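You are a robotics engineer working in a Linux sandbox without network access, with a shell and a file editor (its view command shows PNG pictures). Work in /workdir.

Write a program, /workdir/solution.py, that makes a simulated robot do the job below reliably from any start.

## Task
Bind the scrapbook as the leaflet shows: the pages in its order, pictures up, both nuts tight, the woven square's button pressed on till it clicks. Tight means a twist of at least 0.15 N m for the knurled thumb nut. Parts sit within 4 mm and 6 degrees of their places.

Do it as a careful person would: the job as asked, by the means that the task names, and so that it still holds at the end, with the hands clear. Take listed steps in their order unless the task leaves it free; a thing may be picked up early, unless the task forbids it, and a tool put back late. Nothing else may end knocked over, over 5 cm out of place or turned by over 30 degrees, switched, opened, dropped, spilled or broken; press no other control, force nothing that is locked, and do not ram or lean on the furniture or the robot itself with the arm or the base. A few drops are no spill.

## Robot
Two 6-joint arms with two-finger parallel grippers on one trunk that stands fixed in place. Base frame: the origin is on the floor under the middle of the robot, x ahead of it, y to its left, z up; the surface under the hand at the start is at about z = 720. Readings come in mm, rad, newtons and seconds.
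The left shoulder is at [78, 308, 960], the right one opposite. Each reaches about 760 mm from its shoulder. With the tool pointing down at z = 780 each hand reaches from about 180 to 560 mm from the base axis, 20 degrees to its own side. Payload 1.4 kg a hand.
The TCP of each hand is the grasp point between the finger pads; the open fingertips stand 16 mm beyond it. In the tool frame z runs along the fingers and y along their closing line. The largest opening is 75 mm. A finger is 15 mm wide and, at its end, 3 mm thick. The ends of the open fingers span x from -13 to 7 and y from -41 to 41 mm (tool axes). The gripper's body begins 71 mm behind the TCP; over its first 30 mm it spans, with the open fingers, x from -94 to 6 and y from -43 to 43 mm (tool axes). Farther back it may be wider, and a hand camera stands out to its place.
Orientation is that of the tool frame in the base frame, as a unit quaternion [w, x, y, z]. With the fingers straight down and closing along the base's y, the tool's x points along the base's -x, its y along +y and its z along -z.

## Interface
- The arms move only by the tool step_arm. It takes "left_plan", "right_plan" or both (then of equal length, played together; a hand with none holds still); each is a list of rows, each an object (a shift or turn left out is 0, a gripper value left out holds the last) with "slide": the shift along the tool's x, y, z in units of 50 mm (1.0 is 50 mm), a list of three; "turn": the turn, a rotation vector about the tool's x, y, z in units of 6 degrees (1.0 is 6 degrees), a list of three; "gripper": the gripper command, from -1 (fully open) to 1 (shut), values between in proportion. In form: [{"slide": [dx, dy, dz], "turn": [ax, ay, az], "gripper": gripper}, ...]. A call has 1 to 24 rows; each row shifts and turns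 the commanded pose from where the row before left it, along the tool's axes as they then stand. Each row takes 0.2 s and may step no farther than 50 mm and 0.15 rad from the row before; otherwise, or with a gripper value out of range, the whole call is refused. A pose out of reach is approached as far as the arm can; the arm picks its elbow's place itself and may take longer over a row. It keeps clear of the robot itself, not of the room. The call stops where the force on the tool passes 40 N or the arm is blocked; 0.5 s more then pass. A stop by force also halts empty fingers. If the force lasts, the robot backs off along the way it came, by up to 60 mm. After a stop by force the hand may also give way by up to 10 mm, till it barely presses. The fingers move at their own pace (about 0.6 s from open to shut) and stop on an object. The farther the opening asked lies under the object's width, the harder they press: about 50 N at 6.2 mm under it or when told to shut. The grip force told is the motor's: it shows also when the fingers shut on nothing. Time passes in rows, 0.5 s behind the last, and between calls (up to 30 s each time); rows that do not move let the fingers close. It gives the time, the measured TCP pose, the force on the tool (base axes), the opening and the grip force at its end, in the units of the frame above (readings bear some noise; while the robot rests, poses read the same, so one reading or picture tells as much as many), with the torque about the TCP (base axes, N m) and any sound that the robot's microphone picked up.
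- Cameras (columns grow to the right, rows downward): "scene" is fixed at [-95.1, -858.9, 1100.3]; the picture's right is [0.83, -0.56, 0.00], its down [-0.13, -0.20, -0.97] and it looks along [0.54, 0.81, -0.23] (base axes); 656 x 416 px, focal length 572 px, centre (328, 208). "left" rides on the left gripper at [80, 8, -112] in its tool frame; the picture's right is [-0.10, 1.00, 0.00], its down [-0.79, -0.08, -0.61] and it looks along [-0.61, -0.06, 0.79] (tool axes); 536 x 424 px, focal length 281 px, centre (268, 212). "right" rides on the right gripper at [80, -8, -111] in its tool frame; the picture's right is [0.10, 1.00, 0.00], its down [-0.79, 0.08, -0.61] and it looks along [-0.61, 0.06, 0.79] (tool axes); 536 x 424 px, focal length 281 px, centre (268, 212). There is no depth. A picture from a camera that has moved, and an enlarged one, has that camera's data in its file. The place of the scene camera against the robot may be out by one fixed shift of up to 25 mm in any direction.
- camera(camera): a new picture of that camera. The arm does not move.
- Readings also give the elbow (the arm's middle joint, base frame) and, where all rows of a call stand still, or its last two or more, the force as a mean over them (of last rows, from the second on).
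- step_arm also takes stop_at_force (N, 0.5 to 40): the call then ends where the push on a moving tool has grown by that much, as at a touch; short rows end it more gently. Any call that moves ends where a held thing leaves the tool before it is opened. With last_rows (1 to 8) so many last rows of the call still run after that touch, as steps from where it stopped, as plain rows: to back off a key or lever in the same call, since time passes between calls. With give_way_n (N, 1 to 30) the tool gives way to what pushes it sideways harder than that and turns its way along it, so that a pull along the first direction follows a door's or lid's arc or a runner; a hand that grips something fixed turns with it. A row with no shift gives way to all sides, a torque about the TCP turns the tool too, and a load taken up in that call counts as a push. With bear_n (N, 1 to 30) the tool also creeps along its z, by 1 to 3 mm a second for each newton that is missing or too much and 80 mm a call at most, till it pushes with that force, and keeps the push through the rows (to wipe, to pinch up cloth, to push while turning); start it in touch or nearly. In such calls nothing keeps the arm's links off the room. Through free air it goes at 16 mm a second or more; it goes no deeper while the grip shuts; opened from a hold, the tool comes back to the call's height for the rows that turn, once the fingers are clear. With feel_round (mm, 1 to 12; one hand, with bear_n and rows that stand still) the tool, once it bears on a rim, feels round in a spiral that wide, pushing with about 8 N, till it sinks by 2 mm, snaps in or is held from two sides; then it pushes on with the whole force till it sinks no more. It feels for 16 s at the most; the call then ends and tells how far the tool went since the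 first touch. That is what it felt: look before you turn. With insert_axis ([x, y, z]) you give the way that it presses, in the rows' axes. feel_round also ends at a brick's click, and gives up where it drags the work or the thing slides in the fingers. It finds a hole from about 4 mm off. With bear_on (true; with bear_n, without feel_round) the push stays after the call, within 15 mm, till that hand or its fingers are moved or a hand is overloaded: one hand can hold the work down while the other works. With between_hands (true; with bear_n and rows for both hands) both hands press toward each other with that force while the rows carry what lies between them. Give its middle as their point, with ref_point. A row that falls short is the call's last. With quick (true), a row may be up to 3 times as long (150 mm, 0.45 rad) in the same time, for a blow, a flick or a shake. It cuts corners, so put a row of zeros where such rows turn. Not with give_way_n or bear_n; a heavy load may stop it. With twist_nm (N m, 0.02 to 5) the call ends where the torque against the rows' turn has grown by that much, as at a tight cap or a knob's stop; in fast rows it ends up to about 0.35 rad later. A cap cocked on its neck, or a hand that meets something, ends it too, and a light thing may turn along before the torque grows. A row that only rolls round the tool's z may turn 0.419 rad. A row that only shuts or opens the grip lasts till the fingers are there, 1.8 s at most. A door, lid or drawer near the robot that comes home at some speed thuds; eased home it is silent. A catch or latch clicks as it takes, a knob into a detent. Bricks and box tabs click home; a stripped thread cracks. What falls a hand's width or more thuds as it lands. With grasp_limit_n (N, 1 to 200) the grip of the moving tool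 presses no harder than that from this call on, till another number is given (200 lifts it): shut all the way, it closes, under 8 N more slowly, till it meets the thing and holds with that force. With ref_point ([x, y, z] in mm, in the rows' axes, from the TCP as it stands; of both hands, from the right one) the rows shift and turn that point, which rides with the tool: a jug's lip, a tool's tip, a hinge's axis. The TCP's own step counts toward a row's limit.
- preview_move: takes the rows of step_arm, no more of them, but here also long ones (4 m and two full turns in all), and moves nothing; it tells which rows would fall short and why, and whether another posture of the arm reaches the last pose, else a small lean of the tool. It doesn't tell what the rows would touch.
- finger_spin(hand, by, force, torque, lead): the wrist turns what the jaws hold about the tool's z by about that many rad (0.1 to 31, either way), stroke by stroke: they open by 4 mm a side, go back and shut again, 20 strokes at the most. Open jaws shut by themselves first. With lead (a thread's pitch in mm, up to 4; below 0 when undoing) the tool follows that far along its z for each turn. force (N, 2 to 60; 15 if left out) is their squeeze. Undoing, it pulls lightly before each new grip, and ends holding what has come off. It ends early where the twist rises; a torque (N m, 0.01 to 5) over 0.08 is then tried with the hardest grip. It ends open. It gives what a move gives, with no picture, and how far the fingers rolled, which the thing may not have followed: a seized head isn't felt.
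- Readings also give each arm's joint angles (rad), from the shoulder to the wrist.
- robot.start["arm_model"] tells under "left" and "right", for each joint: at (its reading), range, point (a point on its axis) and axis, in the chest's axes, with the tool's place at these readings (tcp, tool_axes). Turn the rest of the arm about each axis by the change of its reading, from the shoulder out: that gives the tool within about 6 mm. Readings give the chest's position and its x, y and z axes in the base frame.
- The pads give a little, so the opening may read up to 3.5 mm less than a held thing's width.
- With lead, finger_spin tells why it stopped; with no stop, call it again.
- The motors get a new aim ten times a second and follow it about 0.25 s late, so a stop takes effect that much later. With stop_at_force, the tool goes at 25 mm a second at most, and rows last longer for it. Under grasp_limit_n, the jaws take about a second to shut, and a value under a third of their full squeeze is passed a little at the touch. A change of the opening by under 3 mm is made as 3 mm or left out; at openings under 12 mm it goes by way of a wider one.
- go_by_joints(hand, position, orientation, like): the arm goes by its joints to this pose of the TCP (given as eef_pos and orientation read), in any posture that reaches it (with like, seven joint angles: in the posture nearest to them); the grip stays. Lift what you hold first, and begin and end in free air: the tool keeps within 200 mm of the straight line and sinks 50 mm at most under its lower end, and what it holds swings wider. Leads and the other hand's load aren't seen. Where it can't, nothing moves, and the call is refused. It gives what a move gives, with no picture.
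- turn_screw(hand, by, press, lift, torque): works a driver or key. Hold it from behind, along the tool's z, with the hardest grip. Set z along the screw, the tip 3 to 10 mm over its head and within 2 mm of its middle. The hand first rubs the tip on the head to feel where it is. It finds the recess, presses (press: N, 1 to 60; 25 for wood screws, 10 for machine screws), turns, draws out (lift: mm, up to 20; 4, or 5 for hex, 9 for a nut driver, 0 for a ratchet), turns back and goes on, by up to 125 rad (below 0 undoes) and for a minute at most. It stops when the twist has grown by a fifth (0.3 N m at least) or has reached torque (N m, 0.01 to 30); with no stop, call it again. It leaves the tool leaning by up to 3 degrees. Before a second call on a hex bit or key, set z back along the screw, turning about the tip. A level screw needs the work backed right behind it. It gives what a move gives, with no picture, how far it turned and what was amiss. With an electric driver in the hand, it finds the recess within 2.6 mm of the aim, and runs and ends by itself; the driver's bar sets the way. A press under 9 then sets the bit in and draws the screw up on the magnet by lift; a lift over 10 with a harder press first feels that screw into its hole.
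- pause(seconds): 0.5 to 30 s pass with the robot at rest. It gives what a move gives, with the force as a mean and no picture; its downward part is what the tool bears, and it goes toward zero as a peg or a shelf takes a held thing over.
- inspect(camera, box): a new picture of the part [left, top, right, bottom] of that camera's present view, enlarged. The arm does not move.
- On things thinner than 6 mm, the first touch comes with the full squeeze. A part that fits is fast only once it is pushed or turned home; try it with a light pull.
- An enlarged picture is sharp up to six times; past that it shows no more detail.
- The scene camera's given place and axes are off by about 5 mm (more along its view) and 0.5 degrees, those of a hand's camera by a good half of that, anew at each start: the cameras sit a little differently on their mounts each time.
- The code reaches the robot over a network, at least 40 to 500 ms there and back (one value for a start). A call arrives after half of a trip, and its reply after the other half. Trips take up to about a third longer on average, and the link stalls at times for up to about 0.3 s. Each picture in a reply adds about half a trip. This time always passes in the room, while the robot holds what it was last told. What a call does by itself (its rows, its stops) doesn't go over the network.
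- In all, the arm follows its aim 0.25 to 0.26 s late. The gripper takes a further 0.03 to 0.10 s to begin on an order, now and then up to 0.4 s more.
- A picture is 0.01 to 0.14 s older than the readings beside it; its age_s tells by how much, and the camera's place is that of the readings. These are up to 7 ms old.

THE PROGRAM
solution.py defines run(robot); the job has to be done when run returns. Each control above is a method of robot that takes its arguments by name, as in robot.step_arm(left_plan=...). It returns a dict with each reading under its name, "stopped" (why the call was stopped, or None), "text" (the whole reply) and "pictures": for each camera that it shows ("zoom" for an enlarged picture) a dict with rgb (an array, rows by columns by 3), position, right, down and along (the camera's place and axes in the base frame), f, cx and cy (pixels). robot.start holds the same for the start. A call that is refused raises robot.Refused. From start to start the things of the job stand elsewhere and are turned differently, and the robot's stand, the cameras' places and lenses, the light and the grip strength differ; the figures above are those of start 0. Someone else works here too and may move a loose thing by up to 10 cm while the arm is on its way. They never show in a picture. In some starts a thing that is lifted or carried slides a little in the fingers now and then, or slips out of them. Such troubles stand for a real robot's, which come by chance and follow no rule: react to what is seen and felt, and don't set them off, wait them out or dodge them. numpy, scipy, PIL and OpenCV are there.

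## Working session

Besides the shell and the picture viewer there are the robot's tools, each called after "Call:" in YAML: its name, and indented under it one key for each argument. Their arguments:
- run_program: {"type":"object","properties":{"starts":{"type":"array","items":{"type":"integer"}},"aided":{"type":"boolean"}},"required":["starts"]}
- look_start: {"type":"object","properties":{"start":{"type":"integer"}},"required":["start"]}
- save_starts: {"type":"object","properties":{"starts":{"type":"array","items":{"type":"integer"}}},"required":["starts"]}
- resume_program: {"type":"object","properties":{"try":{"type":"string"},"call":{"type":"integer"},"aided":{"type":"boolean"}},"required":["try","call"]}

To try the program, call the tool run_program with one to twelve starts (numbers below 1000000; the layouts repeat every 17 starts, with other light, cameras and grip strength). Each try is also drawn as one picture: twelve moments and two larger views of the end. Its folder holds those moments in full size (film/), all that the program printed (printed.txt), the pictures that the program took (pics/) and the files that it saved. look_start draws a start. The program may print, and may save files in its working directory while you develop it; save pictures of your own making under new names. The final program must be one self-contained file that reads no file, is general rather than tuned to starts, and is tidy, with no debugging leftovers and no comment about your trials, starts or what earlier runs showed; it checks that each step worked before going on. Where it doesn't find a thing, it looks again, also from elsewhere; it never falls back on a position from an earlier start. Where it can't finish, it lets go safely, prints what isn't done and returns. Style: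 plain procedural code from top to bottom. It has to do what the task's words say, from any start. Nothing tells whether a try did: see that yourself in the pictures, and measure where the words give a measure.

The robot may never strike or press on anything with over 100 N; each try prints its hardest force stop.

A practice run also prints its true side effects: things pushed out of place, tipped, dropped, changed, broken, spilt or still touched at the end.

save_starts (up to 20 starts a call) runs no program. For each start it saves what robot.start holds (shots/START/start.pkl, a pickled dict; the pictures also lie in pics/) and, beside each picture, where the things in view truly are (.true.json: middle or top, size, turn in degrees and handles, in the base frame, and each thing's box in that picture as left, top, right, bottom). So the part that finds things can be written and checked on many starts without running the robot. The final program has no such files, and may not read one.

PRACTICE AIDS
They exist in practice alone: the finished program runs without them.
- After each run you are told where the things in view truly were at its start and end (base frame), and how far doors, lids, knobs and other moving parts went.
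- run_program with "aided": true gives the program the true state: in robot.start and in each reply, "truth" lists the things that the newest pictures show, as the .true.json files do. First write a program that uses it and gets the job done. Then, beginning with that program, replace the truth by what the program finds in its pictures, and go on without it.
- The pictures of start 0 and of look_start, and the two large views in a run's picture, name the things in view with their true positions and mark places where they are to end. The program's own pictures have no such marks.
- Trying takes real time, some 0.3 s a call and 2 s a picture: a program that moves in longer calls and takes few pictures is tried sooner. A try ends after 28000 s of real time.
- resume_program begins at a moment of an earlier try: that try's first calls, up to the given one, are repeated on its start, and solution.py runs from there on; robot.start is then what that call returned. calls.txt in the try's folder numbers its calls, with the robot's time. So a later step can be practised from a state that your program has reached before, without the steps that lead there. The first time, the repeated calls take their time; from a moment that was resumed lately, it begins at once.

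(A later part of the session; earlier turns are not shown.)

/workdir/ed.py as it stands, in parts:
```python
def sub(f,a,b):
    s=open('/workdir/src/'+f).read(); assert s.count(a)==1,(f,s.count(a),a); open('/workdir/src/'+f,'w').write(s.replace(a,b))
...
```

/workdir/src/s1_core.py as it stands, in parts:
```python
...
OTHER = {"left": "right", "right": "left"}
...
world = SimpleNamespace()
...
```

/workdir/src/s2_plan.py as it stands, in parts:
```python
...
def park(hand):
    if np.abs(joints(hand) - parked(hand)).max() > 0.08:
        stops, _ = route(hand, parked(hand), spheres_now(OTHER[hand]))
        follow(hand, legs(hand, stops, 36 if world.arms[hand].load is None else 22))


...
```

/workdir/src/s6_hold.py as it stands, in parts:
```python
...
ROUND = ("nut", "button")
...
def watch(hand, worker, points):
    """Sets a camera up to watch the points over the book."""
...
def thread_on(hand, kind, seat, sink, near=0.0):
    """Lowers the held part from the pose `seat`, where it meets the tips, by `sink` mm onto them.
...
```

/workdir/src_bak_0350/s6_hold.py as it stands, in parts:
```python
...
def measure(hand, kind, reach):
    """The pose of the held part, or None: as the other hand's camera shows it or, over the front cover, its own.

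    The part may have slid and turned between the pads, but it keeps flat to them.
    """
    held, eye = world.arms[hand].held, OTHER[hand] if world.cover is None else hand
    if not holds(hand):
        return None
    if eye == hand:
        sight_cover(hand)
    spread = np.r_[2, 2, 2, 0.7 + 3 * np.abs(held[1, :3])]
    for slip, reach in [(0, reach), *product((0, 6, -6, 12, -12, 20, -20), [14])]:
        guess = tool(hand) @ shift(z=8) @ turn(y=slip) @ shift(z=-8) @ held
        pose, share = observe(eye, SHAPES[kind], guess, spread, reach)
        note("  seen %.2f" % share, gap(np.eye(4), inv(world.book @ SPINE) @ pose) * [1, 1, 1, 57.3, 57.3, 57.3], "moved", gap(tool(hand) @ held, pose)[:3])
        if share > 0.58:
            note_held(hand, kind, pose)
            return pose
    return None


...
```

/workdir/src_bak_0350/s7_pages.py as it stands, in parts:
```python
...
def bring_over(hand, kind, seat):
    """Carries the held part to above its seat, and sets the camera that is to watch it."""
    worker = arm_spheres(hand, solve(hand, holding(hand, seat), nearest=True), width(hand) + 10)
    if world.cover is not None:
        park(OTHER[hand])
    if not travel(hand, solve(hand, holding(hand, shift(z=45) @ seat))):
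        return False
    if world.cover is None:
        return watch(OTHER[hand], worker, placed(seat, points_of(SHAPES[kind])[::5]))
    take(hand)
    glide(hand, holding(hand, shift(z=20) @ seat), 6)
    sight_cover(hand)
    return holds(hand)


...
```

```bash
cd /workdir; cat src/s6_hold.py
```

```text
# ---------------------------------------------------------------- holding a part under the other hand's eye

ROUND = ("nut", "button")
TILTS = (10, 15, 20, 25, 30, 35, 40, 45)
YAWS = np.arange(-130, 131, 10)


def note_held(hand, kind, pose):
    """Notes where in the hand a part is."""
    arm = world.arms[hand]
    arm.held = inv(tool(hand)) @ pose
    arm.load = placed(arm.held, points_of(SHAPES[kind])[::4])


def holds(hand):
    """Whether a hand has a part. One that has lost its part is noted as empty."""
    arm = world.arms[hand]
    if arm.load is not None and width(hand) < 0.3 * arm.grasped:
        note("LOST", hand, width(hand), arm.grasped)
        arm.load = None
    return arm.load is not None


def close_on(hand, kind, pose, size, force=200):
    """Shuts the fingers on a part that is `size` mm across, and notes it as held if they come to that."""
    world.arms[hand].grasped = grip(hand, 0, force)
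    note("  grip", kind, width(hand), world.reading[hand + "_gripper_force"])
    if not max(size - 4.5, 0.3 * size) < width(hand) < size + 2.5:
        return False
    note_held(hand, kind, pose)
    return True


def let_go(hand, opening, rise=45):
    aim_here(hand)
    grip(hand, opening)
    world.arms[hand].load = None
    glide(hand, within_reach(hand, shift(z=rise) @ tool(hand)), 7)


def holding(hand, pose):
    """The tool's pose at which the held part has this pose."""
    return pose @ inv(world.arms[hand].held)


def open_book(eye):
    """The outline of the posts and, where the pile doesn't hide them from the eye, of the back cover and the jig."""
    def shows(x, y):
        way = np.linspace(0, (world.stack + 5) / eye[2], 8)[:, None]
        return ~((abs(x + way * (eye[0] - x)) < 45) & (abs(y + way * (eye[1] - y)) < 62.5)).any(0)

    return [portion(part, shows) for part in BOOK[:3]] + BOOK[3:]


def closed_book(eye):
    """The outline of the covers. Where the back one shows beyond the front one, it stands in for it.

    Once the nuts are on, what counts is the front cover's peg: then it does so only where the two merge.
    """
    front = SimpleNamespace(**vars(SHAPES["cover"][0]))
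    front.points = placed(inv(world.book) @ world.cover, front.points)
    beyond = [((eye - part.points) * part.normals).sum(1) * world.stack / (eye[2] - world.stack) for part in (front, BACK_COVER)]
    merged = [(0 < gaps) & (gaps < (10 if world.nuts == 2 else np.inf)) for gaps in beyond]
    return [portion(front, lambda x, y: ~merged[0]), portion(BACK_COVER, lambda x, y: merged[1])]


def take_bearings(hand):
    """Finds, by the book's outline, how far the pose of a hand's camera is off. False if the book doesn't show."""
    bare = world.cover is None
    picture = take(hand, around(BOOK, world.book, 3) if bare else around(SHAPES["cover"], world.cover, 8))
    eye = placed(inv(world.book), picture.pose[:3, 3])
    shape = [part for part in (open_book if bare else closed_book)(eye) if len(part.points)]
    seen, share = fit(shape, world.book, [picture], (2, 2, 2 if bare else 1, 0.5, 0.5, 0.6), 4 if bare else 6)
    world.correction = world.book @ inv(seen) if share > 0.25 else np.eye(4)
    note("  bearings %.2f" % share, hand, eye.round(), gap(world.book, seen) * [1, 1, 1, 57, 57, 57])
    return share > 0.25


def watch(hand, worker, points):
    """Sets a camera up to watch the points over the book."""
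    points = np.vstack([points, placed(world.book, points_of(BOOK)[::6])])
    offset = (-30, 150, 200) if hand == "left" else (20, -150, 190)
    if not look(hand, points, np.array(offset), np.vstack([worker, spheres_now(OTHER[hand])])):
        return False
    take(hand)
    return take_bearings(hand)


def close_up(hand, shape, pose, border):
    """An enlarged picture of a shape by the camera whose bearings were taken last."""
    picture = take(hand, around(shape, inv(world.correction) @ pose, border))
    picture.pose = world.correction @ picture.pose
    return picture


def observe(hand, shape, guesses, spread, reach):
    """A part's pose near one of the guesses as a hand's camera shows it, and the share of its outline that is seen."""
    picture = close_up(hand, shape, guesses[0], 4 + reach)
    best = None
    for guess in guesses:
        for start in (line_up(shape, guess, picture, reach), guess):
            pose, share = fit(shape, start, [picture], spread, max(1.2, reach / 4))
            if best is None or share > best[1] + 0.03:
                best = pose, share
    return best


def measure(hand, kind, reach):
    """The pose of the held part, or None: as the other hand's camera shows it or, for a round one, the hand's own.

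    The part may have slid and turned between the pads, but it keeps flat to them.
    """
    held, eye = world.arms[hand].held, hand if kind in ROUND else OTHER[hand]
    if not holds(hand):
        return None
    if eye == hand:
        take_bearings(hand)
    shape, spread = SHAPES[kind], np.r_[2, 2, 2, 0.7 + 3 * np.abs(held[1, :3])]
    pose, share = observe(eye, shape, [tool(hand) @ held], spread, reach)
    if share < (0.65 if kind == "button" else 0.74):
        note("  doubt %.2f" % share, gap(np.eye(4), inv(world.book @ SPINE) @ pose) * [1, 1, 1, 57.3, 57.3, 57.3])
        slips = [tool(hand) @ shift(z=8) @ turn(y=slip) @ shift(z=-8) @ held for slip in sorted(range(-30, 31, 6), key=abs)]
        slipped, better = observe(eye, shape, slips, spread, 14)
        if better > share + 0.03:
            pose, share = slipped, better
    note("  seen %.2f" % share, gap(np.eye(4), inv(world.book @ SPINE) @ pose) * [1, 1, 1, 57.3, 57.3, 57.3], "moved", gap(tool(hand) @ held, pose)[:3])
    if share < 0.58:
        return None
    note_held(hand, kind, pose)
    return pose


def dip(hand, pose, sink):
    """Lifts the tool and lowers it through a pose to `sink` mm below, every joint coming from the same side each time."""
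    now = joints(hand)
    high, near, low = (solve(hand, shift(z=z) @ pose, now, True) for z in (11, 3.5, -sink))
    if np.abs(high - now).max() > 0.25 or apart(arm_spheres(hand, low), spheres_now(OTHER[hand])) < 0:
        return False
    back = near - np.where(low >= near, 1, -1) * np.maximum(np.abs(near - high), 3 / LEVER)
    stops, rows = [now, high, back, back, near, near, low], [3, 1, 1, 4, 1, 7]
    return follow(hand, np.vstack([np.linspace(a, b, n + 1)[1:] for a, b, n in zip(stops, stops[1:], rows)]))


def thread_on(hand, kind, seat, sink, near=0.0):
    """Lowers the held part from the pose `seat`, where it meets the tips, by `sink` mm onto them.

    Where it lands more than `near` mm beside them and doesn't sink, the next dip makes up for the miss.
    """
    arm, enough = world.arms[hand], 4.5 if world.cover is None else 3
    for radius in (0.6, 0.9, 1.2):
        glide(hand, holding(hand, shift(z=14) @ seat), 6)
        if measure(hand, kind, 9) is None or measure(hand, kind, 3) is None:
            return False
        held, lead = arm.held, np.zeros(6)
        for count, aside in enumerate([(0, 0), (0, 0), (0, 0), *circle(radius, 5), *circle(2 * radius, 8)[::-1]]):
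            aim = shift(*aside) @ seat
            if not dip(hand, moved(aim, lead) @ inv(held), sink):
                return False
            pose = measure(hand, kind, 5)
            if pose is not None and 1.6 < seat[2, 3] - pose[2, 3] < max(enough, 0.6 * sink):
                glide(hand, holding(hand, shift(z=-sink) @ seat), 1.5, force=(0, 0, -1.5))
                pose = measure(hand, kind, 5)
            if pose is None:
                return False
            note("  dip", count, np.array(aside), lead[[0, 1, 5]] * [1, 1, 57], np.array(world.reading[hand + "_contact_force"]))
            if seat[2, 3] - pose[2, 3] > enough or norm(gap(seat, pose)[:2]) < near:
                return True
            if norm(gap(held, arm.held) * [1, 1, 1, 40, 40, 40]) > 5:
                break
            lead += gap(pose, aim) * [1, 1, 0, 0, 0, 1] * (0.8 if count == 0 else 0.5)
    return False


def wobble(hand, pose, force):
    """Bears down at a pose of the tool and rubs by 2 mm to all sides."""
    angles = joints(hand)
    for x, y in [*circle(2, 5)[[0, 2, 4, 1, 3]], (0, 0)]:
        follow(hand, [solve(hand, shift(x, y) @ pose, angles, True)] * 3, force=(0, 0, -force))
        note("  rub", gap(pose, tool(hand))[:3], world.reading[hand + "_contact_force"])


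def level(pose):
    return shift(*pose[:3, 3]) @ turn(z=heading(pose))


def pinch(tilt, below):
    """The tool's pose on a part: closing along the part's y, leaning toward its x, the tips `below` its underside."""
    return shift(z=-below) @ turn(y=-tilt) @ DOWN @ shift(-7 if tilt > 8 else -2, 0, -16)


def suits(hand, pose, opening):
    """Above nought where the open hand can stand at a pose and somewhat over it; 1 at the best."""
    postures = [solve(hand, shift(z=z) @ pose) for z in (0, 40)]
    if any(angles is None for angles in postures):
        return -1
    fingers, body = np.split(arm_spheres(hand, postures[0], opening), [2 * len(FINGER)])
    under = [name for name in world.boxes if box_distances(placed(pose, [[2, 0, 16]]) - [0, 0, 8], set(world.boxes) - {name}) < 0]
    return min(*(ease(hand, angles) for angles in postures), room(fingers, under) / 10, (room(body, ["loose things"]) - 5) / 30)


def best_yaw(hand, poses, hold, opening, yaws=YAWS):
    """How well a part can be gripped in all its poses at best, and the yaw by which they are turned for that."""
    return max((min(suits(hand, pose @ turn(z=yaw) @ hold, opening) for pose in poses) - abs(yaw) / 1e4, yaw) for yaw in yaws)


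def pick_up(hand, kind, pose, hold, size, force):
    """Takes a lying part, `size` mm across, with the tool at the pose `hold` on it."""
    shape = SHAPES[kind]
    if not travel(hand, solve(hand, shift(z=40) @ level(pose) @ hold), size + 14, within=1.5):
        return False
    take(hand)
    close = take(hand, around(shape, pose, 12))
    seen, share = fit(shape, line_up(shape, level(pose), close, 8), [close], (4, 4, 2, 0.5, 0.5, 2), 1.5)
    note("  near %.2f" % share, gap(pose, seen) * [1, 1, 1, 57, 57, 57])
    if share < 0.6:
        sight = np.linspace(placed(pose, [0, 0, 5]), close.pose[:3, 3], 50)
        if box_distances(sight, set(world.boxes) - {"jig", "book"}).min() > 4:
            return False
        seen = pose  # the book hides it from here
    grasp = level(seen) @ hold
    glide(hand, shift(z=14) @ grasp, 7, within=2)
    glide(hand, grasp, 3, within=1.5)
    if not close_on(hand, kind, level(seen), size, force):
        let_go(hand, size + 14)
        return False
    glide(hand, shift(z=50) @ grasp, 7)
    return holds(hand)


def set_down(hand):
    """Lays what a hand holds on a free spot of the table."""
    arm, pose = world.arms[hand], tool(hand)
    spheres = arm_spheres(hand, joints(hand), load=arm.load)
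    lowered = shift(z=TABLE + 1 - (spheres[:, 2] - spheres[:, 3]).min()) @ pose
    goals = [shift(*(placed(world.book, [x, y, 0]) - placed(pose, arm.load.mean(0)))[:2]) @ lowered
             for x, y in product((-110, 100, -70, 0), (-60, 20, 100, 160, -125))]
    for goal in goals:
        angles = solve(hand, goal)
        if angles is None or ease(hand, angles) < 0:
            continue
        if room(arm_spheres(hand, angles, load=arm.load), ("table", "loose things")) > 3:
            if travel(hand, solve(hand, shift(z=45) @ goal)):
                glide(hand, goal, 5)
                break
    let_go(hand, min(width(hand) + 20, FULL_OPENING))
```

```bash
cd /workdir; cat src/s7_pages.py src/s8_nuts.py
```

```text
# ---------------------------------------------------------------- the pile on the posts

THREAD_END = 27.6  # the height of the posts' shoulders, on which a part may hang


def on_spine(height, tilt=0):
    """The pose of a part on the posts."""
    return world.book @ SPINE @ shift(z=height) @ turn(x=-tilt)


def lies_low(pose):
    """Whether a part on the posts has come down to the pile."""
    return gap(world.book, pose)[2] < min(world.stack + 3.5, THREAD_END - 1)


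def rub_down():
    """Rubs between the posts with shut fingertips, to free a part that hangs on them."""
    spot, rise = on_spine(world.stack + 1), shift(z=TIP + 15 - world.stack)
    plans = [(*best_yaw(hand, [shift(z=5) @ spot], pinch(tilt, 0), 0), hand, tilt) for hand, tilt in product(HANDS, TILTS)]
    worth, yaw, hand, tilt = max(plans, key=lambda plan: plan[0] - plan[3] / 100)
    touch = spot @ turn(z=yaw) @ pinch(tilt, 0)
    if worth > 0 and travel(hand, solve(hand, rise @ touch), 0, within=1.5):
        glide(hand, touch, 2)
        wobble(hand, touch, 3)
        let_go(hand, 0, rise[2, 3])


def joins_pile(hand, kind):
    """Checks that the part just let go lies on the pile, rubs it down if it hangs, and counts it in."""
    rest, eye, watching = on_spine(world.stack), OTHER[hand], True
    for count in range(5):
        if count > 1:
            rub_down()
        if count > 0:
            park(OTHER[eye])
            watching = watch(eye, np.zeros((0, 4)), placed(rest, points_of(SHAPES[kind])[::5]))
        pose, share = observe(eye, SHAPES[kind], [rest], (1, 1, 3, 2, 2, 1), 5)
        note("laid %.2f" % share, gap(rest, pose) * [1, 1, 1, 57, 57, 57])
        if watching and share > 0.55 and norm(gap(rest, pose)[:2]) < 3.5 and lies_low(pose):
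            if kind == "cover":
                world.cover = shift(*gap(rest, pose)[:2]) @ rest @ turn(z=heading(inv(rest) @ pose))
            world.stack += 1.85 if kind in PAGES else 3
            put_box("book", world.book, (-48, -80, 0), (48, 67, world.stack))
            return True
        eye = OTHER[eye] if count == 2 else eye
    return False


# ---------------------------------------------------------------- pages

ALONG_PAGE = turn(x=-90) @ turn(z=180)
PAGE_GRIPS = [shift(-5, -82, 2.5) @ turn(z=-lean) @ ALONG_PAGE for lean in (17, 8, 28)]
PAGE_TILT = 26.5


def laying_down():
    """Poses of the open right hand that let a page's fore edge slide off its lower finger, and take it away."""
    return [world.book @ shift(-3, y, world.stack + z) @ turn(x=-tilt) @ ALONG_PAGE @ shift(0, FULL_OPENING / 2, -16)
            for y, z, tilt in ((-52, 9, 50), (-94, 6, 58), (-100, 70, 58))]


def pull_out(foot):
    """Lifts what the right hand holds out of its slot, leaning it about `foot` only where the reach asks for it."""
    start, pull = tool("right"), 0
    for _ in range(10):
        rise = gap(start, tool("right"))[2]
        note("lifted", width("right"), pull, world.reading["right_contact_force"], gap(start, tool("right")) * [1, 1, 1, 57, 57, 57])
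        if rise > 24 or not holds("right"):
            break
        glide("right", within_reach("right", shift(z=rise + 10) @ start, foot, 0), 4, force=(0, 0, pull))
        pull = pull + 2.5 if gap(start, tool("right"))[2] < rise + 3 else pull / 2
    else:
        glide("right", start, 4)
        world.arms["right"].load = None
    return holds("right")


def take_page(colour):
    """Takes a page out of the rack with the right hand and holds it beside the rack."""
    page = find_in_rack(colour)
    if page is None:
        return False
    page = shift(*page[:3, 3]) @ turn(z=heading(world.book)) @ UPRIGHT
    hold = max(PAGE_GRIPS, key=lambda hold: comfort("right", shift(-25, 0, 30) @ page @ hold))
    foot = placed(inv(hold), [0, 0, 0])
    grasp = within_reach("right", page @ hold, foot, 0.02)
    if not travel("right", solve("right", within_reach("right", shift(z=80) @ grasp)), 22, within=1.5):
        return False
    glide("right", within_reach("right", shift(z=30) @ grasp, least=0.1), 8)
    glide("right", grasp, 6, within=2)
    if not close_on("right", colour, tool("right") @ inv(hold), 5) or not pull_out(foot):
        let_go("right", 22, 60)
        return False
    swung = about(shift(z=4) @ tool("right"), [0, 0, -166], world.book @ turn(x=36) @ inv(world.book))
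    glide("right", within_reach("right", swung), 12)
    return holds("right")


def place_page(hand, colour):
    """Hooks the held page's holes on the posts and lets it slide down."""
    seat = on_spine(TIP, PAGE_TILT) @ shift(y=-0.6)
    worker = np.vstack([arm_spheres(hand, solve(hand, pose, nearest=True), FULL_OPENING)
                        for pose in (holding(hand, seat), laying_down()[0])])
    if not (travel(hand, solve(hand, holding(hand, shift(0, -45, 70) @ seat)))
            and watch(OTHER[hand], worker, placed(seat, points_of(SHAPES[colour])[::5]))
            and thread_on(hand, colour, seat, 6.5)):
        return False
    grip(hand, FULL_OPENING)
    world.arms[hand].load = None
    for pose in laying_down():
        glide(hand, pose, 6)
    return True


# ---------------------------------------------------------------- spacers and front cover

PEG = shift(0, -66, 3)  # the foot of the peg, in the cover's frame
PEG_HEIGHT = 9.0


def best_pinch(hand, poses, below, at=np.eye(4)):
    """Of the ways to pinch a part at its spot `at`, the most upright one that has all its poses well in reach."""
    return max((at @ pinch(tilt, below) for tilt in (10, 15, 20, 25, 30, 35)),
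               key=lambda hold: min(comfort(hand, shift(z=40) @ pose @ hold) for pose in poses))


def bring_over(hand, kind, seat):
    """Carries the held part to above its seat, and sets the camera that is to watch it."""
    worker = arm_spheres(hand, solve(hand, holding(hand, seat), nearest=True), width(hand) + 10)
    if kind in ROUND:
        park(OTHER[hand])
    if not travel(hand, solve(hand, holding(hand, shift(z=45) @ seat))):
        return False
    if kind not in ROUND:
        return watch(OTHER[hand], worker, placed(seat, points_of(SHAPES[kind])[::5]))
    take(hand)
    glide(hand, holding(hand, shift(z=20) @ seat), 6)
    take_bearings(hand)
    return holds(hand)


def place_flat(hand, kind):
    """Threads the held part on the posts, lowers it to the pile and lets it go."""
    seat, rest = on_spine(TIP) @ shift(y=0.5 * (kind == "spacer")), on_spine(world.stack)
    if not bring_over(hand, kind, seat) or not thread_on(hand, kind, seat, 7):
        return False
    if kind == "spacer":
        glide(hand, holding(hand, shift(z=4.5) @ rest), 3)
    else:
        glide(hand, holding(hand, shift(z=-1) @ rest), 2, force=(0, 0, -2))
    for _ in range(3):
        pose = measure(hand, kind, 3)
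        if pose is not None and gap(pose, seat)[2] < 3:
            glide(hand, holding(hand, shift(z=14) @ seat), 3)
            return False
        if pose is None or kind == "spacer" or lies_low(pose):
            break
        wobble(hand, holding(hand, rest), 2.5)
    let_go(hand, width(hand) + 10, TIP + 25 - world.stack)
    return True


def take_spacer(kind):
    poses = grid(world.book @ shift(z=-4), np.arange(15, 66, 2.5), np.arange(100, 335, 1.5), np.arange(-8, 9, 4))
    spacer = find_lying(kind, poses, ((40, 200), (40, 280), (40, 140)), 0.7)
    if spacer is None:
        return False
    return pick_up("left", kind, spacer, best_pinch("left", (spacer, on_spine(TIP)), 3.5), 16, 20)


def lay_out_cover():
    """Takes the front cover out of the rack by its peg and lays it on the emptied rack."""
    shape, hold = SHAPES["cover"][:1], PEG @ turn(z=-90) @ shift(-2, 0, 1.5) @ turn(y=30) @ DOWN @ shift(3, 0, -16)
    cover = find_in_rack("cover")
    if cover is None:
        return False
    cover = shift(*cover[:3, 3]) @ turn(z=heading(world.book)) @ UPRIGHT
    if not travel("right", solve("right", cover @ hold @ shift(z=-45)), 30, within=1.5):
        return False
    close = take("right")
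    cover, share = fit(shape, line_up(shape, cover, close, 6), [close], (4, 2, 4, 1, 1, 1), 2)
    note("  near %.2f" % share, gap(world.book @ UPRIGHT, cover) * [1, 1, 1, 57, 57, 57])
    if share < 0.35:
        return False
    cover = shift(*cover[:3, 3]) @ turn(z=heading(world.book)) @ UPRIGHT
    glide("right", cover @ hold @ shift(z=-14), 7, within=2)
    glide("right", cover @ hold, 3, within=1.5)
    if not close_on("right", "cover", cover, 8) or not pull_out((0, 0, 0)):
        let_go("right", 30, 0)
        glide("right", tool("right") @ shift(z=-45), 7)
        return False
    world.boxes.pop("cover")
    glide("right", shift(-20, 0, 45) @ tool("right"), 10)
    rest = world.book @ shift(0, -225, RACK_TOP) @ SPINE
    if travel("right", solve("right", holding("right", shift(z=50) @ rest))):
        glide("right", holding("right", shift(z=1) @ rest), 5)
        let_go("right", 30)
    else:
        set_down("right")
    return True


def take_cover(kind):
    """Takes the front cover by its peg. The wrist can't turn it from the rack to the posts without laying it down."""
    if world.boxes.pop("pages", None):
        put_box("cover", world.book, (100, -280, 0), (120, -170, 122))
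    if "cover" in world.boxes and not lay_out_cover():
        return False
    poses = grid(world.book @ shift(0, -225, RACK_TOP), np.arange(-40, 41, 2), np.arange(-30, 31, 2), np.arange(-15, 16, 3), SPINE)
    cover = find_lying(kind, poses, ((0, -225), (-40, -200)), 0.6)
    if cover is None:
        return False
    return pick_up("right", kind, cover, best_pinch("right", (cover, on_spine(TIP)), -1.5, PEG), 8, 200)


# ---------------------------------------------------------------- nuts

TIGHT = 0.27  # N m beyond what it takes to turn the free nut; the task asks for 0.15
ROUND_GRIPS = {tilt: shift((tilt - 50) / 8) @ pinch(tilt, -3.2) for tilt in TILTS}


def on_post(height):
    """The pose of a nut on the post whose turn it is."""
    return on_spine(height) @ shift(*HOLES[world.nuts])


def take_round(kind):
    """Takes a nut or the button off the table, with the hand and the grip that suit its place too."""
    part = find_loose(kind)
    if part is None:
        return False
    place, size = (on_post(TIP - 6), 25) if kind == "nut" else (on_peg(3), 24)
    plans = []
    for hand, (tilt, hold) in product(HANDS, ROUND_GRIPS.items()):
        worth, yaw = best_yaw(hand, [part], hold, size + 14)
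        if worth > 0:
            plans.append((min(worth + 0.2, best_yaw(hand, [place], hold, size + 10)[0]) - tilt / 100, hand, yaw, tilt))
    if not plans:
        return False
    _, hand, yaw, tilt = max(plans)
    note(kind, "plan", max(plans))
    return pick_up(hand, kind, part @ turn(z=yaw), ROUND_GRIPS[tilt], size, 200)


def turned_to_suit(hand, seat):
    """The seat of the round part in a hand, turned as suits that hand best."""
    return seat @ turn(z=best_yaw(hand, [shift(z=-6) @ seat], inv(world.arms[hand].held), width(hand) + 10)[1])


def place_nut(hand, kind):
    """Sets the held nut on its post, where it catches."""
    seat = turned_to_suit(hand, on_post(TIP + 1))
    if not bring_over(hand, kind, seat):
        return False
    flanks = [rod(None, 4.8, -2, -9, (0, 0))]
    post, share = fit(flanks, seat, [close_up(hand, flanks, seat, 6)], (0.7, 0.7, 0.01, 0.01, 0.01, 0.01), 2)
    note("post %.2f" % share, gap(seat, post)[:3], heading(seat))
    if not thread_on(hand, kind, shift(*gap(seat, post)[:2]) @ seat if share > 0.3 else seat, 8):
        return False
    let_go(hand, 36, 30)
    put_box(HOLES[world.nuts], on_post(world.stack), (-10, -10, 0), (10, 10, 12))
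    return True


def sweep(hand, hold):
    """The yaws between which a hand can turn the nut, the higher one first."""
    good = [suits(hand, on_post(world.stack) @ turn(z=yaw) @ hold, 36) > 0.3 for yaw in YAWS]
    runs = [(first, last) for first in range(len(YAWS)) for last in range(first, min(first + 13, len(YAWS)))
            if all(good[first:last + 1])]
    first, last = max(runs, key=lambda run: (run[1] - run[0], -abs(YAWS[run[0]] + YAWS[run[1]])), default=(0, 0))
    return YAWS[last], YAWS[first]


def grip_nut(hand, nut, hold, force):
    """Sights the nut near `nut` and grips it with the tool at `hold` on it. Gives its pose as the arm has it, or None."""
    for rise in (0, 8, 25, 8):
        if rise:
            grip(hand, 36)
            glide(hand, shift(z=rise) @ nut @ hold, 3)
        world.correction = np.eye(4)
        pose, share = observe(hand, SHAPES["nut"], [nut], (1.5, 1.5, 1.5, 1, 1, 0.01), 8 if rise else 4)
        note("  nut %.2f" % share, gap(world.book @ SPINE, pose) * [1, 1, 1, 57, 57, 57])
        if share > 0.6:
            nut = shift(*pose[:3, 3]) @ turn(z=heading(world.book))
            glide(hand, nut @ hold, 3, within=1.5)
            if grip(hand, 0, force) > 20:
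                return nut
            note("  missed", width(hand))
    return None


def swing(hand, nut, hold, yaws, **options):
    """Turns the hand round a nut's axis, through these yaws."""
    path = [joints(hand)]
    for yaw in yaws:
        path.append(solve(hand, nut @ turn(z=yaw) @ hold, path[-1], True))
    return follow(hand, path[1:], **options)


def twist(hand, nut):
    """The torque (N m) against a clockwise turn round the nut's axis, with the joints' friction in it."""
    lever = (tool(hand)[:3, 3] - nut[:3, 3]) / 1000
    return (np.cross(lever, world.reading[hand + "_contact_force"]) + world.reading[hand + "_torque"])[2]


def tighten(hand, nut, hold, high, low, friction):
    """Turns a seated nut on in small steps till it is tight or the stroke ends, and gives the twist reached."""
    twists, yaw = [0, 0, 0], high
    while yaw > low + 4 and np.mean(twists[-3:]) < TIGHT:
        yaw -= 4 if twists[-1] < TIGHT / 2 else 2
        if not swing(hand, nut, hold, [yaw] * 2, force=(0, 0, -3)):
            break
        twists.append(twist(hand, nut) - friction)
    note("  tighten", yaw - high, "friction %.3f" % friction, np.array(twists[3:]))
    return np.mean(twists[-3:])


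def stands_off(hand):
    """Whether a hand's camera shows a gap between the nut and the front cover."""
    take_bearings(hand)
    pose, share = observe(hand, SHAPES["nut"], [on_post(world.stack)], (1, 1, 1.5, 1, 1, 0.01), 4)
    note("nut end %.2f" % share, gap(on_post(world.stack), pose) * [1, 1, 1, 57, 57, 57])
    return share > 0.5 and gap(on_post(world.stack), pose)[2] > 1.6


def screw_down(hand, kind):
    """Runs the nut down stroke by stroke till the twist rises, then tightens it."""
    plans = [(*sweep(other, hold), other, tilt) for other, (tilt, hold) in product(HANDS, ROUND_GRIPS.items())]
    high, low, hand, tilt = max(plans, key=lambda plan: plan[0] - plan[1] - plan[3] + 4 * (plan[2] == hand))
    note("turning", hand, tilt, high, low)
    hold, nut = ROUND_GRIPS[tilt], on_post(TIP - 5)
    above = shift(z=25) @ nut @ turn(z=high) @ hold
    park(OTHER[hand])
    if high - low < 20 or not travel(hand, solve(hand, above), 36):
        return False
    take(hand)
    seated, idle = False, [0.07]
    for _ in range(11 * 360 // (high - low)):
        nut, reached = grip_nut(hand, nut, turn(z=high) @ hold, 200 if seated else 25), 0
        if nut is None:
            break
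        if seated:
            reached = tighten(hand, nut, hold, high, low, np.median(idle))
            seated = reached > TIGHT / 2
        elif swing(hand, nut, hold, high + (low - high) * eased((high - low) // 6), force=(0, 0, -2.5), twist_nm=0.1):
            idle.append(twist(hand, nut))
            seated = idle[-1] > np.median(idle) + 0.12
            note("stroke twist %.3f" % idle[-1], world.reading[hand + "_contact_force"], gap(nut, tool(hand) @ inv(hold))[:3], width(hand))
        else:
            seated = True
        if reached >= TIGHT:
            let_go(hand, 36, 30)
            if not stands_off(hand):
                world.nuts += 1
                print(f"Nut {world.nuts} is tight: {reached:.2f} N m.")
                return True
        aim_here(hand)
        grip(hand, 36)
        yaw = heading(inv(nut) @ tool(hand) @ inv(hold))
        swing(hand, shift(z=25 * (reached >= TIGHT)) @ nut, hold, yaw + (high - yaw) * eased(int(abs(high - yaw) / 6.5) + 1))
    let_go(hand, 36, 30)
    return False
```

```bash
cd /workdir; cat src/s9_top.py src/dev.py src/t_full.py; cat off.py ed.py chk.py; cat x12.py x10.py
```

```text
# ---------------------------------------------------------------- woven square and button

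def on_peg(height):
    """The pose of a part on the front cover's peg."""
    return world.cover @ PEG @ shift(z=height)


def take_square(kind):
    """Takes the woven square lightly by its edges, off its stand or, where it lies askew, off the cover."""
    poses = np.vstack([grid(world.book @ shift(z=-2), np.arange(-95, -55, 2), np.arange(260, 300, 2), np.arange(-12, 13, 4)),
                       grid(on_peg(0), np.arange(-20, 21, 2), np.arange(-20, 21, 2), np.arange(-44, 45, 4))])
    square = find_lying(kind, poses, ((-75, 280), (0, -15), (-75, 240)), 0.6)
    if square is None:
        return False
    below = 2.5 if square[2, 3] < world.cover[2, 3] - 10 else -0.5
    plans = [(*best_yaw(hand, [level(square), on_peg(6)], pinch(tilt, below), 70, (-90, 0, 90)), hand, tilt)
             for hand, tilt in product(HANDS, TILTS)]
    worth, yaw, hand, tilt = max(plans, key=lambda plan: plan[0] - plan[3] / 500)
    note("square plan", worth, yaw, hand, tilt)
    return pick_up(hand, kind, square, turn(z=yaw) @ pinch(tilt, below), 54, 6)


def lies_on_peg(hand, kind, height):
    """Whether a hand's camera shows a part in its place on the peg, `height` mm over the cover."""
    for _ in range(2):
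        take_bearings(hand)
        pose, share = observe(hand, SHAPES[kind], [on_peg(height)], (1, 1, 3, 2, 2, 3), 4)
        away = gap(on_peg(height), pose)
        note("on peg", kind, "%.2f" % share, away * [1, 1, 1, 57, 57, 57])
        if share > 0.5:
            return norm(away[:2]) < 3.5 and away[2] < 2.5 and (kind == "button" or abs(np.degrees(away[5])) < 4)
        look(hand, around(SHAPES["square"], on_peg(0)), np.array([-60, 0, 190]))
    return False


def place_square(hand, kind):
    seat = on_peg(PEG_HEIGHT)
    if not bring_over(hand, kind, seat) or not thread_on(hand, kind, seat, 5.5):
        return False
    let_go(hand, 66, 30)
    return lies_on_peg(hand, kind, 0)


def press_home(hand):
    """Presses the held button straight down, harder and harder, till it is heard to snap."""
    start = tool(hand)
    for force in (4, 7, 10, 13):
        here = shift(z=gap(start, tool(hand))[2]) @ start
        follow(hand, [solve(hand, here, joints(hand), True)] * 4, force=(0, 0, -force))
        note("push", force, gap(start, tool(hand)) * [1, 1, 1, 57, 57, 57], world.reading[hand + "_contact_force"])
        if "snap" in world.sounds:
            return True
    down = list(-tool_at(hand, world.arms[hand].aim)[2, :3])
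    for force in (12, 16, 20, 25, 30):
        heed(world.robot.step_arm(**{hand + "_plan": [{}] * 14}, bear_n=force, insert_axis=down))
        note("bear", force, gap(start, tool(hand)) * [1, 1, 1, 57, 57, 57], world.reading[hand + "_contact_force"], world.reading.get("heard"), world.reading["stopped"])
        if "snap" in world.sounds or world.reading["stopped"]:
            break
    aim_here(hand)
    return "snap" in world.sounds


def place_button(hand, kind):
    seat = turned_to_suit(hand, on_peg(PEG_HEIGHT))
    world.sounds = ""
    if not (bring_over(hand, kind, seat) and thread_on(hand, kind, seat, 5, near=1) and press_home(hand)):
        return False
    let_go(hand, 36, 30)
    return True


def button_sits(hand, kind):
    return lies_on_peg(hand, kind, 3) and lies_on_peg(hand, "square", 0)


# ---------------------------------------------------------------- the job

def bind(kind, fetch, place, finish):
    """Fetches a part and brings it to its place, trying again where a step fails; then finishes and checks it."""
    for _ in range(5):
        note("----", kind)
        if not any(holds(hand) for hand in HANDS) and not fetch(kind):
            continue
        hand = next(hand for hand in HANDS if holds(hand))
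        if place(hand, kind):
            return finish is None or finish(hand, kind)
    return False


def run(robot):
    steps = []
    for colour in PAGES:
        steps += [(colour, take_page, place_page, joins_pile), ("spacer", take_spacer, place_flat, joins_pile)]
    steps += [("cover", take_cover, place_flat, joins_pile), *[("nut", take_round, place_nut, screw_down)] * 2,
              ("square", take_square, place_square, None), ("button", take_round, place_button, button_sits)]
    begin(robot)
    try:
        if find_book() and learn_arms():
            find_leaflet_end()
            while steps and bind(*steps[0]):
                steps.pop(0)
    except robot.Refused as refusal:
        print("The robot refused a move:", refusal)
    for hand in HANDS:
        if holds(hand):
            set_down(hand)
    for hand in HANDS:
        park(hand)
    names = [kind + " page" * (kind in PAGES) for kind, *_ in steps]
    print("Not done: " + ", ".join(names) + "." if steps else "The scrapbook is bound.")
# ---- development hooks (not part of the final program)
import pickle, os, time as _time
np.set_printoptions(precision=2, suppress=True, linewidth=200)
DEV = SimpleNamespace(calls=0, pics=0, keep=True)
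_take = take
def take(hand, around=None):
    p = _take(hand, around); DEV.pics += 1; p.n = DEV.pics
    if DEV.keep:
        cv2.imwrite('p%03d.png' % p.n, np.uint8(np.clip(p.rgb, 0, 255))[..., ::-1])
        pickle.dump(dict({k: v for k, v in vars(p).items() if k not in ('rgb', 'open')}, open=np.packbits(p.open > .5), shape=p.open.shape,
                         reading={k: v for k, v in world.reading.items() if k not in ('pictures', 'text', 'arm_model')}, truth=DEV.truth), open('p%03d.pkl' % p.n, 'wb'))
    return p
class Counted:
    def __init__(s, r): s._r = r; s.start = r.start; s.Refused = r.Refused; DEV.truth = r.start.get('truth')
    def __getattr__(s, k):
        f = getattr(s._r, k)
        def g(**kw):
            DEV.calls += 1; o = f(**kw)
            if 'truth' in o and k in ('camera', 'inspect'): DEV.truth = o['truth']
            return o
        return g
_fit = fit
def fit(shape, pose, pictures, spread, reach):
    out = _fit(shape, pose, pictures, spread, reach)
    if DEV.keep and hasattr(pictures[0], 'n'):
        pickle.dump((shape, pose, [p.pose for p in pictures], spread, reach, out), open('f%03d.pkl' % pictures[0].n, 'wb'))
    return out
_calibrate = calibrate
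def calibrate(s):
    world.sightings = s; _calibrate(s)
DEV.log = []
_send = send
def send(hand, aims, opening=None, **options):
    ok = _send(hand, aims, opening, **options); r = world.reading; q = motor_angles(hand)
    if ok: DEV.log.append((hand, world.arms[hand].aim.copy(), q, jacobian(hand, q)[1], r[hand + '_contact_force'], r[hand + '_torque'], r['time']))
    return ok
def checkpoint(name):
    d = {k: v for k, v in vars(world).items() if k != 'robot'}
    pickle.dump((d, world.robot.start, DEV.calls, DEV.pics), open('ck_%s.pkl' % name, 'wb'))
    pickle.dump(DEV.log, open('log.pkl', 'wb'))
    note('checkpoint', name, 'call', DEV.calls)
def restore(robot, path):
    d, start, DEV.calls, DEV.pics = pickle.load(open(path, 'rb'))
    vars(world).update(d); world.robot = Counted(robot); world.robot.start = start
def note(*a):
    with open('notes.txt', 'a') as f: print('%4.0f p%03d' % (world.reading['time'], DEV.pics), *a, file=f)

def resume(robot):
    import glob
    now = robot.start
    best = None
    for line in open('/workdir/cks.txt'):
        path = line.strip()
        d = pickle.load(open(path, 'rb'))[0]['reading']
        cost = abs(d['time'] - now['time']) / 50 + sum(norm(np.subtract(d[h + '_eef_pos'], now[h + '_eef_pos'])) for h in HANDS)
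        if not best or cost < best[0]: best = cost, path
    print('resume', best, now['time'])
    restore(robot, best[1])
    return best[1]
_bind, _run, _find_leaflet_end = bind, run, find_leaflet_end
def bind(kind, *a):
    ok = _bind(kind, *a); DEV.step = getattr(DEV, 'step', 0) + 1
    checkpoint('%02d%s' % (DEV.step, kind))
    return ok
def find_leaflet_end():
    DEV.keep = True; _find_leaflet_end(); checkpoint('00cal')
def run(robot):
    DEV.keep = False
    _run(Counted(robot))
    print('t %.0f' % world.reading['time'], 'calls', DEV.calls)
import sys,pickle,numpy as np
from types import SimpleNamespace
def load(files,start=13):
    g={}
    exec(''.join(open('/workdir/src/'+f).read() for f in files),g)
    st=pickle.load(open('/workdir/shots/%d/start.pkl'%start,'rb'))
    w=g['world']; w.robot=SimpleNamespace(start=st,go_by_joints=lambda **k:st,Refused=KeyError); w.reading=st; w.arms={h:g['make_arm'](h) for h in g['HANDS']}
    np.set_printoptions(precision=2,suppress=True,linewidth=200)
    return g
import cv2
def pic(folder,n):
    d=pickle.load(open('%s/p%03d.pkl'%(folder,n),'rb')); p=SimpleNamespace(**d)
    p.rgb=np.float32(cv2.imread('%s/p%03d.png'%(folder,n))[...,::-1]); p.open=np.float32(np.unpackbits(d['open'])[:d['shape'][0]*d['shape'][1]].reshape(d['shape'])); return p
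def lib(start=13):
    import glob,os
    return load([os.path.basename(f) for f in sorted(glob.glob('/workdir/src/s[0-9]_*.py'))],start)
def state(g,folder,name='cal'):
    d,start,_,_=pickle.load(open('%s/ck_%s.pkl'%(folder,name),'rb')); vars(g['world']).update(d); g['world'].robot=SimpleNamespace(start=start); return g['world']
def overlay(g,p,shape,pose,reach=1.0,im=None):
    im=np.uint8(np.clip(p.rgb,0,255))[...,::-1].copy() if im is None else im
    for part in shape:
        P,A,F,C=g['trace'](part,pose,p,reach)
        for u,v,c in zip(g['project'](p,P),g['project'](p,P+A*F[:,None]),C):
            cv2.circle(im,tuple(np.int32((u-.5)*16).tolist()),12,(255,255,255),-1,cv2.LINE_AA,4)
            if c>.3: cv2.circle(im,tuple(np.int32((v-.5)*16).tolist()),12,(0,0,255),-1,cv2.LINE_AA,4)
    return im
def rect(g,p,pose,xr,yr,res=0.2):
    xs=np.arange(xr[0],xr[1],res)+res/2; ys=np.arange(yr[1],yr[0],-res)-res/2
    X,Y=np.meshgrid(xs,ys); P=g['placed'](pose,np.stack([X,Y,0*X],-1)); uv=g['project'](p,P)
    return g['pixels_at'](p.rgb,uv),g['pixels_at'](p.open,uv)
def ruled(im,xr,yr,res=0.2,stepmm=10):
    im=np.uint8(np.clip(im,0,255))[...,::-1].copy()
    for x in range(int(np.ceil(xr[0]/stepmm))*stepmm,int(xr[1]),stepmm):
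        u=int(round((x-xr[0])/res)); cv2.line(im,(u,0),(u,8),(255,255,255),1); cv2.putText(im,str(x),(u-8,20),0,.35,(255,255,255),1)
        for y in range(int(np.ceil(yr[0]/stepmm))*stepmm,int(yr[1]),stepmm):
            v=int(round((yr[1]-y)/res)); cv2.circle(im,(u,v),1,(255,255,255),-1)
    for y in range(int(np.ceil(yr[0]/stepmm))*stepmm,int(yr[1]),stepmm):
        v=int(round((yr[1]-y)/res)); cv2.putText(im,str(y),(2,v+4),0,.35,(255,255,255),1)
    return im
def recal(g,f):
    """old dataset -> new calibration"""
    w=state(g,f); old=w.book; S=[]; w.reading=w.robot.start
    for h in g['HANDS']:
        a=w.arms[h]; a.base=np.eye(4); a.offsets=a.errors[:6]; a.give=a.errors[6:9]; a.lens=g['step'](a.errors[9:])
    import glob
    P=[pic(f,n+1) for n in range(len(glob.glob(f+'/p*.pkl')))]
    for p in P[:-16]:
        if p.f<400: continue
        p.pose=g['true_camera'](p.hand,p.read); B,sh=g['fit']([g['BACK_COVER']],old,[p],(5,5,5,2,2,2),4); B,sh=g['fit'](g['BOOK'],B,[p],(15,15,15,4,4,4),2.5)
        if sh>.5: S.append((p.hand,p.read,np.linalg.inv(p.pose)@B))
    w.errors=np.zeros(42); g['calibrate'](S)
    for p in P: p.pose=g['true_camera'](p.hand,p.read)
    print(f,len(S),w.book[:3,3],g['heading'](w.book),np.sqrt((w.misses**2).mean(0)))
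    return w,P
def show(ims,cols,out='/tmp/m.png',size=(536,424)):
    ims=[cv2.resize(i if i.dtype==np.uint8 else np.uint8(np.clip(i,0,255))[...,::-1],size) for i in ims]
    while len(ims)%cols: ims.append(0*ims[0])
    cv2.imwrite(out,np.vstack([np.hstack(ims[i:i+cols]) for i in range(0,len(ims),cols)]))
def bundle(g,model,v,S,P,its=4,reach=1.2,spread=(8,8,8,3,3,3)):
    """fit dimensions v of model(v) to pictures S with poses P"""
    v=np.array(v,float); outline=g['outline']
    for it in range(its):
        sh=model(v); A=[];b=[]; alt=[model(v+1e-3*np.eye(len(v))[j]) for j in range(len(v))]; shares=[]
        for i,p in enumerate(S):
            P[i],share=g['fit'](sh,P[i],[p],spread,reach); shares.append(share); rows=[];F=[];C=[]
            for k,part in enumerate(sh):
                pts,ac=outline(part,P[i],p.pose[:3,3]); t=g['trace'](part,P[i],p,reach)
                if not len(t[0]): continue
                idx=[np.abs(pts-q).sum(1).argmin() for q in t[0]]
                d=[((outline(m[k],P[i],p.pose[:3,3])[0]-pts)*ac).sum(1)[idx]/1e-3 if len(m[k].points)==len(pts) else np.zeros(len(idx)) for m in alt]
                rows.append(np.c_[np.array(d).T,t[1],np.cross(t[0]-P[i][:3,3],t[1])]);F.append(t[2]);C.append(t[3])
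            R=np.vstack(rows);F=np.concatenate(F);C=np.concatenate(C); w=np.sqrt(C/(1+(F/(reach/2))**2)**2)
            R=R*w[:,None];F=F*w; Q,_=np.linalg.qr(R[:,-6:]); A.append(R[:,:-6]-Q@(Q.T@R[:,:-6])); b.append(F-Q@(Q.T@F))
        A=np.vstack(A);b=np.concatenate(b); v=v+np.linalg.solve(A.T@A+.3*np.eye(len(v)),A.T@b)
    print(v,'rms %.3f share %.2f'%(b.std(),np.mean(shares))); return v
def sub(f,a,b):
    s=open('/workdir/src/'+f).read(); assert s.count(a)==1,(f,s.count(a),a); open('/workdir/src/'+f,'w').write(s.replace(a,b))
def between(f,a,b,new):
    s=open('/workdir/src/'+f).read(); i=s.index(a); j=s.index(b,i) if b else len(s); open('/workdir/src/'+f,'w').write(s[:i]+new+s[j:])
import ast,sys,builtins
src=open(sys.argv[1] if len(sys.argv)>1 else 'solution.py').read(); t=ast.parse(src)
defined=set(dir(builtins)); used={}
for n in ast.walk(t):
    if isinstance(n,(ast.FunctionDef,ast.ClassDef)): defined.add(n.name)
    elif isinstance(n,ast.arg): defined.add(n.arg)
    elif isinstance(n,ast.alias): defined.add((n.asname or n.name).split('.')[0])
    elif isinstance(n,ast.ExceptHandler) and n.name: defined.add(n.name)
    elif isinstance(n,ast.Name):
        if isinstance(n.ctx,ast.Load): used[n.id]=used.get(n.id,0)+1
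        else: defined.add(n.id)
print('undefined',set(used)-defined)
top=[n.name for n in t.body if isinstance(n,ast.FunctionDef)]+[x.id for n in t.body if isinstance(n,ast.Assign) for x in n.targets if isinstance(x,ast.Name)]
print('unused',[x for x in top if x not in used])
from x10 import *
ENDS={0:249,14:170,2:187,10:235,1:250,6:180}
for s,(B,n1,n2,b) in L.items():
    if len(sys.argv)>1 and str(s) not in sys.argv[1:]: continue
    w.boxes={}; put_box("table", np.eye(4), (150, -900, 600), (1000, 900, TABLE)); put_box("loose things", np.eye(4), (150, -900, 600), (1000, 900, TABLE + 20)); put_box("platform", np.eye(4), (-60, -400, 780), (182, 400, 862))
    w.leaflet_end=ENDS.get(s,250); w.book=shift(*B,738); note_furniture(); w.boxes.pop('pages'); put_box('book',w.book,(-48,-80,0),(48,67,28)); w.stack=28; w.cover=on_spine(25)
    out=[]; g['note']=lambda *a: out.append('%.2f %s %d t%d'%a[2])
    g['pick_up']=lambda *a:True
    t=time.time()
    for w.nuts in (0,1):
        for n in (n1,n2):
            g['find_loose']=lambda k:shift(*n,720)
            if not take_round('nut'): out.append('none')
        put_box(HOLES[w.nuts], on_post(w.stack), (-10, -10, 0), (10, 10, 12))
        plans = [(*sweep(other, hold), other, tilt) for other, (tilt, hold) in product(HANDS, ROUND_GRIPS.items())]
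        out.append('[%d %d %s t%d]'%max(plans, key=lambda plan: plan[0] - plan[1] - plan[3]))
    g['find_loose']=lambda k:shift(*b,720); take_round('button')
    print(s,' | '.join(out),'%.0fs'%(time.time()-t),flush=True)
from off import *
import time
g=lib(0); globals().update(g); w=g['world']
L={0:((395,-133),(311,-205),(476,-212),(560,172)),1:((345,-83),(259,16),(558,247),(465,230)),2:((495,-33),(598,-125),(701,245),(572,0)),3:((395,67),(285,16),(506,179),(284,265)),
4:((445,-83),(291,234),(351,-10),(352,118)),5:((445,67),(364,67),(550,20),(374,256)),6:((495,-33),(375,227),(392,-112),(614,121)),7:((445,-33),(393,-144),(488,-179),(408,137)),
8:((445,-83),(307,-38),(463,259),(299,124)),9:((445,17),(326,57),(374,363),(401,170)),10:((445,-83),(380,-203),(647,225),(530,-9)),11:((495,-33),(411,201),(580,-126),(345,73)),
12:((495,17),(344,124),(351,-96),(450,189)),13:((445,17),(319,22),(528,-54),(351,89)),14:((445,-83),(326,269),(694,161),(601,152)),15:((495,17),(485,135),(550,-80),(600,-63)),16:((495,-83),(572,-48),(572,-48),(374,70))}
if __name__=='__main__':
  for s,(B,n1,n2,b) in L.items():
    w.boxes={}; put_box("table", np.eye(4), (150, -900, 600), (1000, 900, TABLE)); put_box("platform", np.eye(4), (-60, -400, 780), (182, 400, 862))
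    w.book=shift(*B,738); note_furniture(); w.boxes.pop('pages'); put_box('book',w.book,(-48,-80,0),(48,67,38)); w.stack=28
    out=[]
    for n in (n1,n2):
        for post in HOLES:
            t=time.time(); p=plan_nut(shift(*n,720),[post])
            out.append('none' if p is None else '%.2f %s t%.0f y%.0f %s'%(p[0],p[1][0],np.degrees(np.arccos(-p[2][2,2])),heading(p[3]),list(map(int,sweep(p[1],on_post(post,28),p[2])))))
    print(s,' | '.join(out),'%.1fs'%(time.time()-t))
```

```bash
cd /workdir; cat > /tmp/e1.py <<'EOF'
from ed import *
sub('s6_hold.py','ROUND = ("nut", "button")\n','ROUND = ("nut", "button")\n')
sub('s6_hold.py','''as the other hand's camera shows it or, for a round one, the hand's own.''','''as the other hand's camera shows it or, on the closed book, the hand's own.''')
sub('s6_hold.py','held, eye = world.arms[hand].held, hand if kind in ROUND else OTHER[hand]','held, eye = world.arms[hand].held, OTHER[hand] if world.cover is None else hand')
sub('s7_pages.py','''    if kind in ROUND:
        park(OTHER[hand])''','''    if world.cover is not None:
        park(OTHER[hand])''')
sub('s7_pages.py','''    if kind not in ROUND:
        return watch(''','''    if world.cover is None:
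        return watch(''')
sub('s7_pages.py','PEG_HEIGHT = 9.0','PEG_HEIGHT = 10.0')
sub('s9_top.py','thread_on(hand, kind, seat, 5.5)','thread_on(hand, kind, seat, 6)')
sub('s9_top.py','thread_on(hand, kind, seat, 5, near=1)','thread_on(hand, kind, seat, 6, near=1)')
sub('s6_hold.py','''        way = np.linspace(0, (world.stack + 5) / eye[2], 8)[:, None]
        return ~((abs(x + way * (eye[0] - x)) < 45) & (abs(y + way * (eye[1] - y)) < 62.5)).any(0)''',
'''        way = np.linspace(0, (world.stack + 8) / eye[2], 8)[:, None]
        return ~((abs(x + way * (eye[0] - x)) < 47.5) & (abs(y + way * (eye[1] - y)) < 66)).any(0)''')
sub('s6_hold.py','if share > 0.25 else np.eye(4)','if share > 0.2 else np.eye(4)')
sub('s6_hold.py','return share > 0.25','return share > 0.2')
sub('s6_hold.py','''    if share < 0.6:
        sight''','''    if share < (0.45 if kind in ROUND else 0.6):
        sight''')
EOF
PYTHONPATH=. python3 /tmp/e1.py; ls runs | tail -30; grep -h "bearings" runs/034_*/notes.txt | awk '{print $4}' | sort -n | awk '{a[NR]=$1} END {print a[1],a[2],a[3],a[10],a[int(NR/10)],a[int(NR/2)],NR}'; tail -30 runs/034_start132/notes.txt | cut -c1-170
```

```text
027_start0
028_start0
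029_start0
030_start0
031_start0
032_start102
032_start103
032_start104
032_start105
032_start106
032_start107
032_start108
032_start112
032_start113
032_start116
032_start117
032_start118
033_start112
034_start119
034_start121
034_start123
034_start124
034_start126
034_start127
034_start128
034_start129
034_start131
034_start132
034_start133
034_start135
0.15 0.23 0.35 0.53 0.62 0.75 341
1410 p210   near 0.92 [-0.99  0.56 -0.83 -0.05  0.09 -0.  ]
1416 p210   grip nut 23.8 49.9
1419 p210 stopped: stopped in row 8 (right hand): the held thing left the tool; the commanded pose is now the measured one
1419 p210 LOST right 0.0 23.8
1419 p210 ---- nut
1431 p213 nut score 0.74 share 0.80 [  81.15 -122.75  -18.56   -0.     -0.02   -0.  ]
1431 p213 nut plan (np.float64(0.4177590488034042), 'right', np.int64(0), 25)
1445 p215   near 0.69 [-0.49  0.44 -2.58 -0.05  0.06 -0.  ]
1457 p215   grip nut 22.8 50.1
1464 p217   bearings 0.67 right [-66. -40. 150.] [-0.18 -0.06  0.29  0.02 -0.    0.04]
1464 p218 post 0.57 [-0.79  0.75 -0.  ] 41.12445663344716
1466 p219   bearings 0.66 right [-67. -40. 138.] [-0.77 -0.07 -0.5   0.   -0.    0.09]
1466 p220   doubt 0.72 [29.08 -4.64 47.85 -0.07  0.15 39.62]
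1466 p221   seen 0.72 [29.08 -4.64 47.85 -0.07  0.15 39.62] moved [ 1.56 -1.34 -0.49]
1466 p222   bearings 0.67 right [-67. -40. 138.] [-0.48  0.21  0.47  0.09 -0.07  0.15]
1466 p223   doubt 0.72 [28.62 -4.83 46.52 -0.13  0.31 39.62]
1466 p224   seen 0.72 [28.62 -4.83 46.52 -0.13  0.31 39.62] moved [-0.46 -0.2  -1.33]
1473 p225   bearings 0.61 right [-68. -36. 127.] [-0.35 -0.94  0.3  -0.07  0.06 -0.03]
1473 p226   doubt 0.70 [27.28  0.75 35.12  0.06 -0.12 39.97]
1473 p227   seen 0.70 [27.28  0.75 35.12  0.06 -0.12 39.97] moved [0.4  1.64 1.69]
1475 p228   bearings 0.61 right [-67. -36. 127.] [-0.24 -1.25  0.09 -0.06  0.07 -0.06]
1475 p229   doubt 0.70 [27.47  0.93 34.97  0.08 -0.16 39.98]
1475 p230   seen 0.70 [27.47  0.93 34.97  0.08 -0.16 39.98] moved [-0.08  0.39  0.16]
1475 p230   dip 0 [0 0] [0. 0. 0.] [-3.4 -2.4  3.7]
1481 p230 turning left 10 60 -60
1493 p232   nut 0.48 [24.64 -2.26 31.57  0.26 -0.15  0.  ]
1496 p233   nut 0.49 [25.5  -0.3  32.23  0.17 -0.1   0.  ]
1500 p234   nut 0.50 [25.08 -1.76 31.99  0.29 -0.11  0.  ]
1503 p235   nut 0.46 [25.3  -0.42 31.98  0.15 -0.12 -0.  ]
1507 p235 checkpoint 13nut call 847
```

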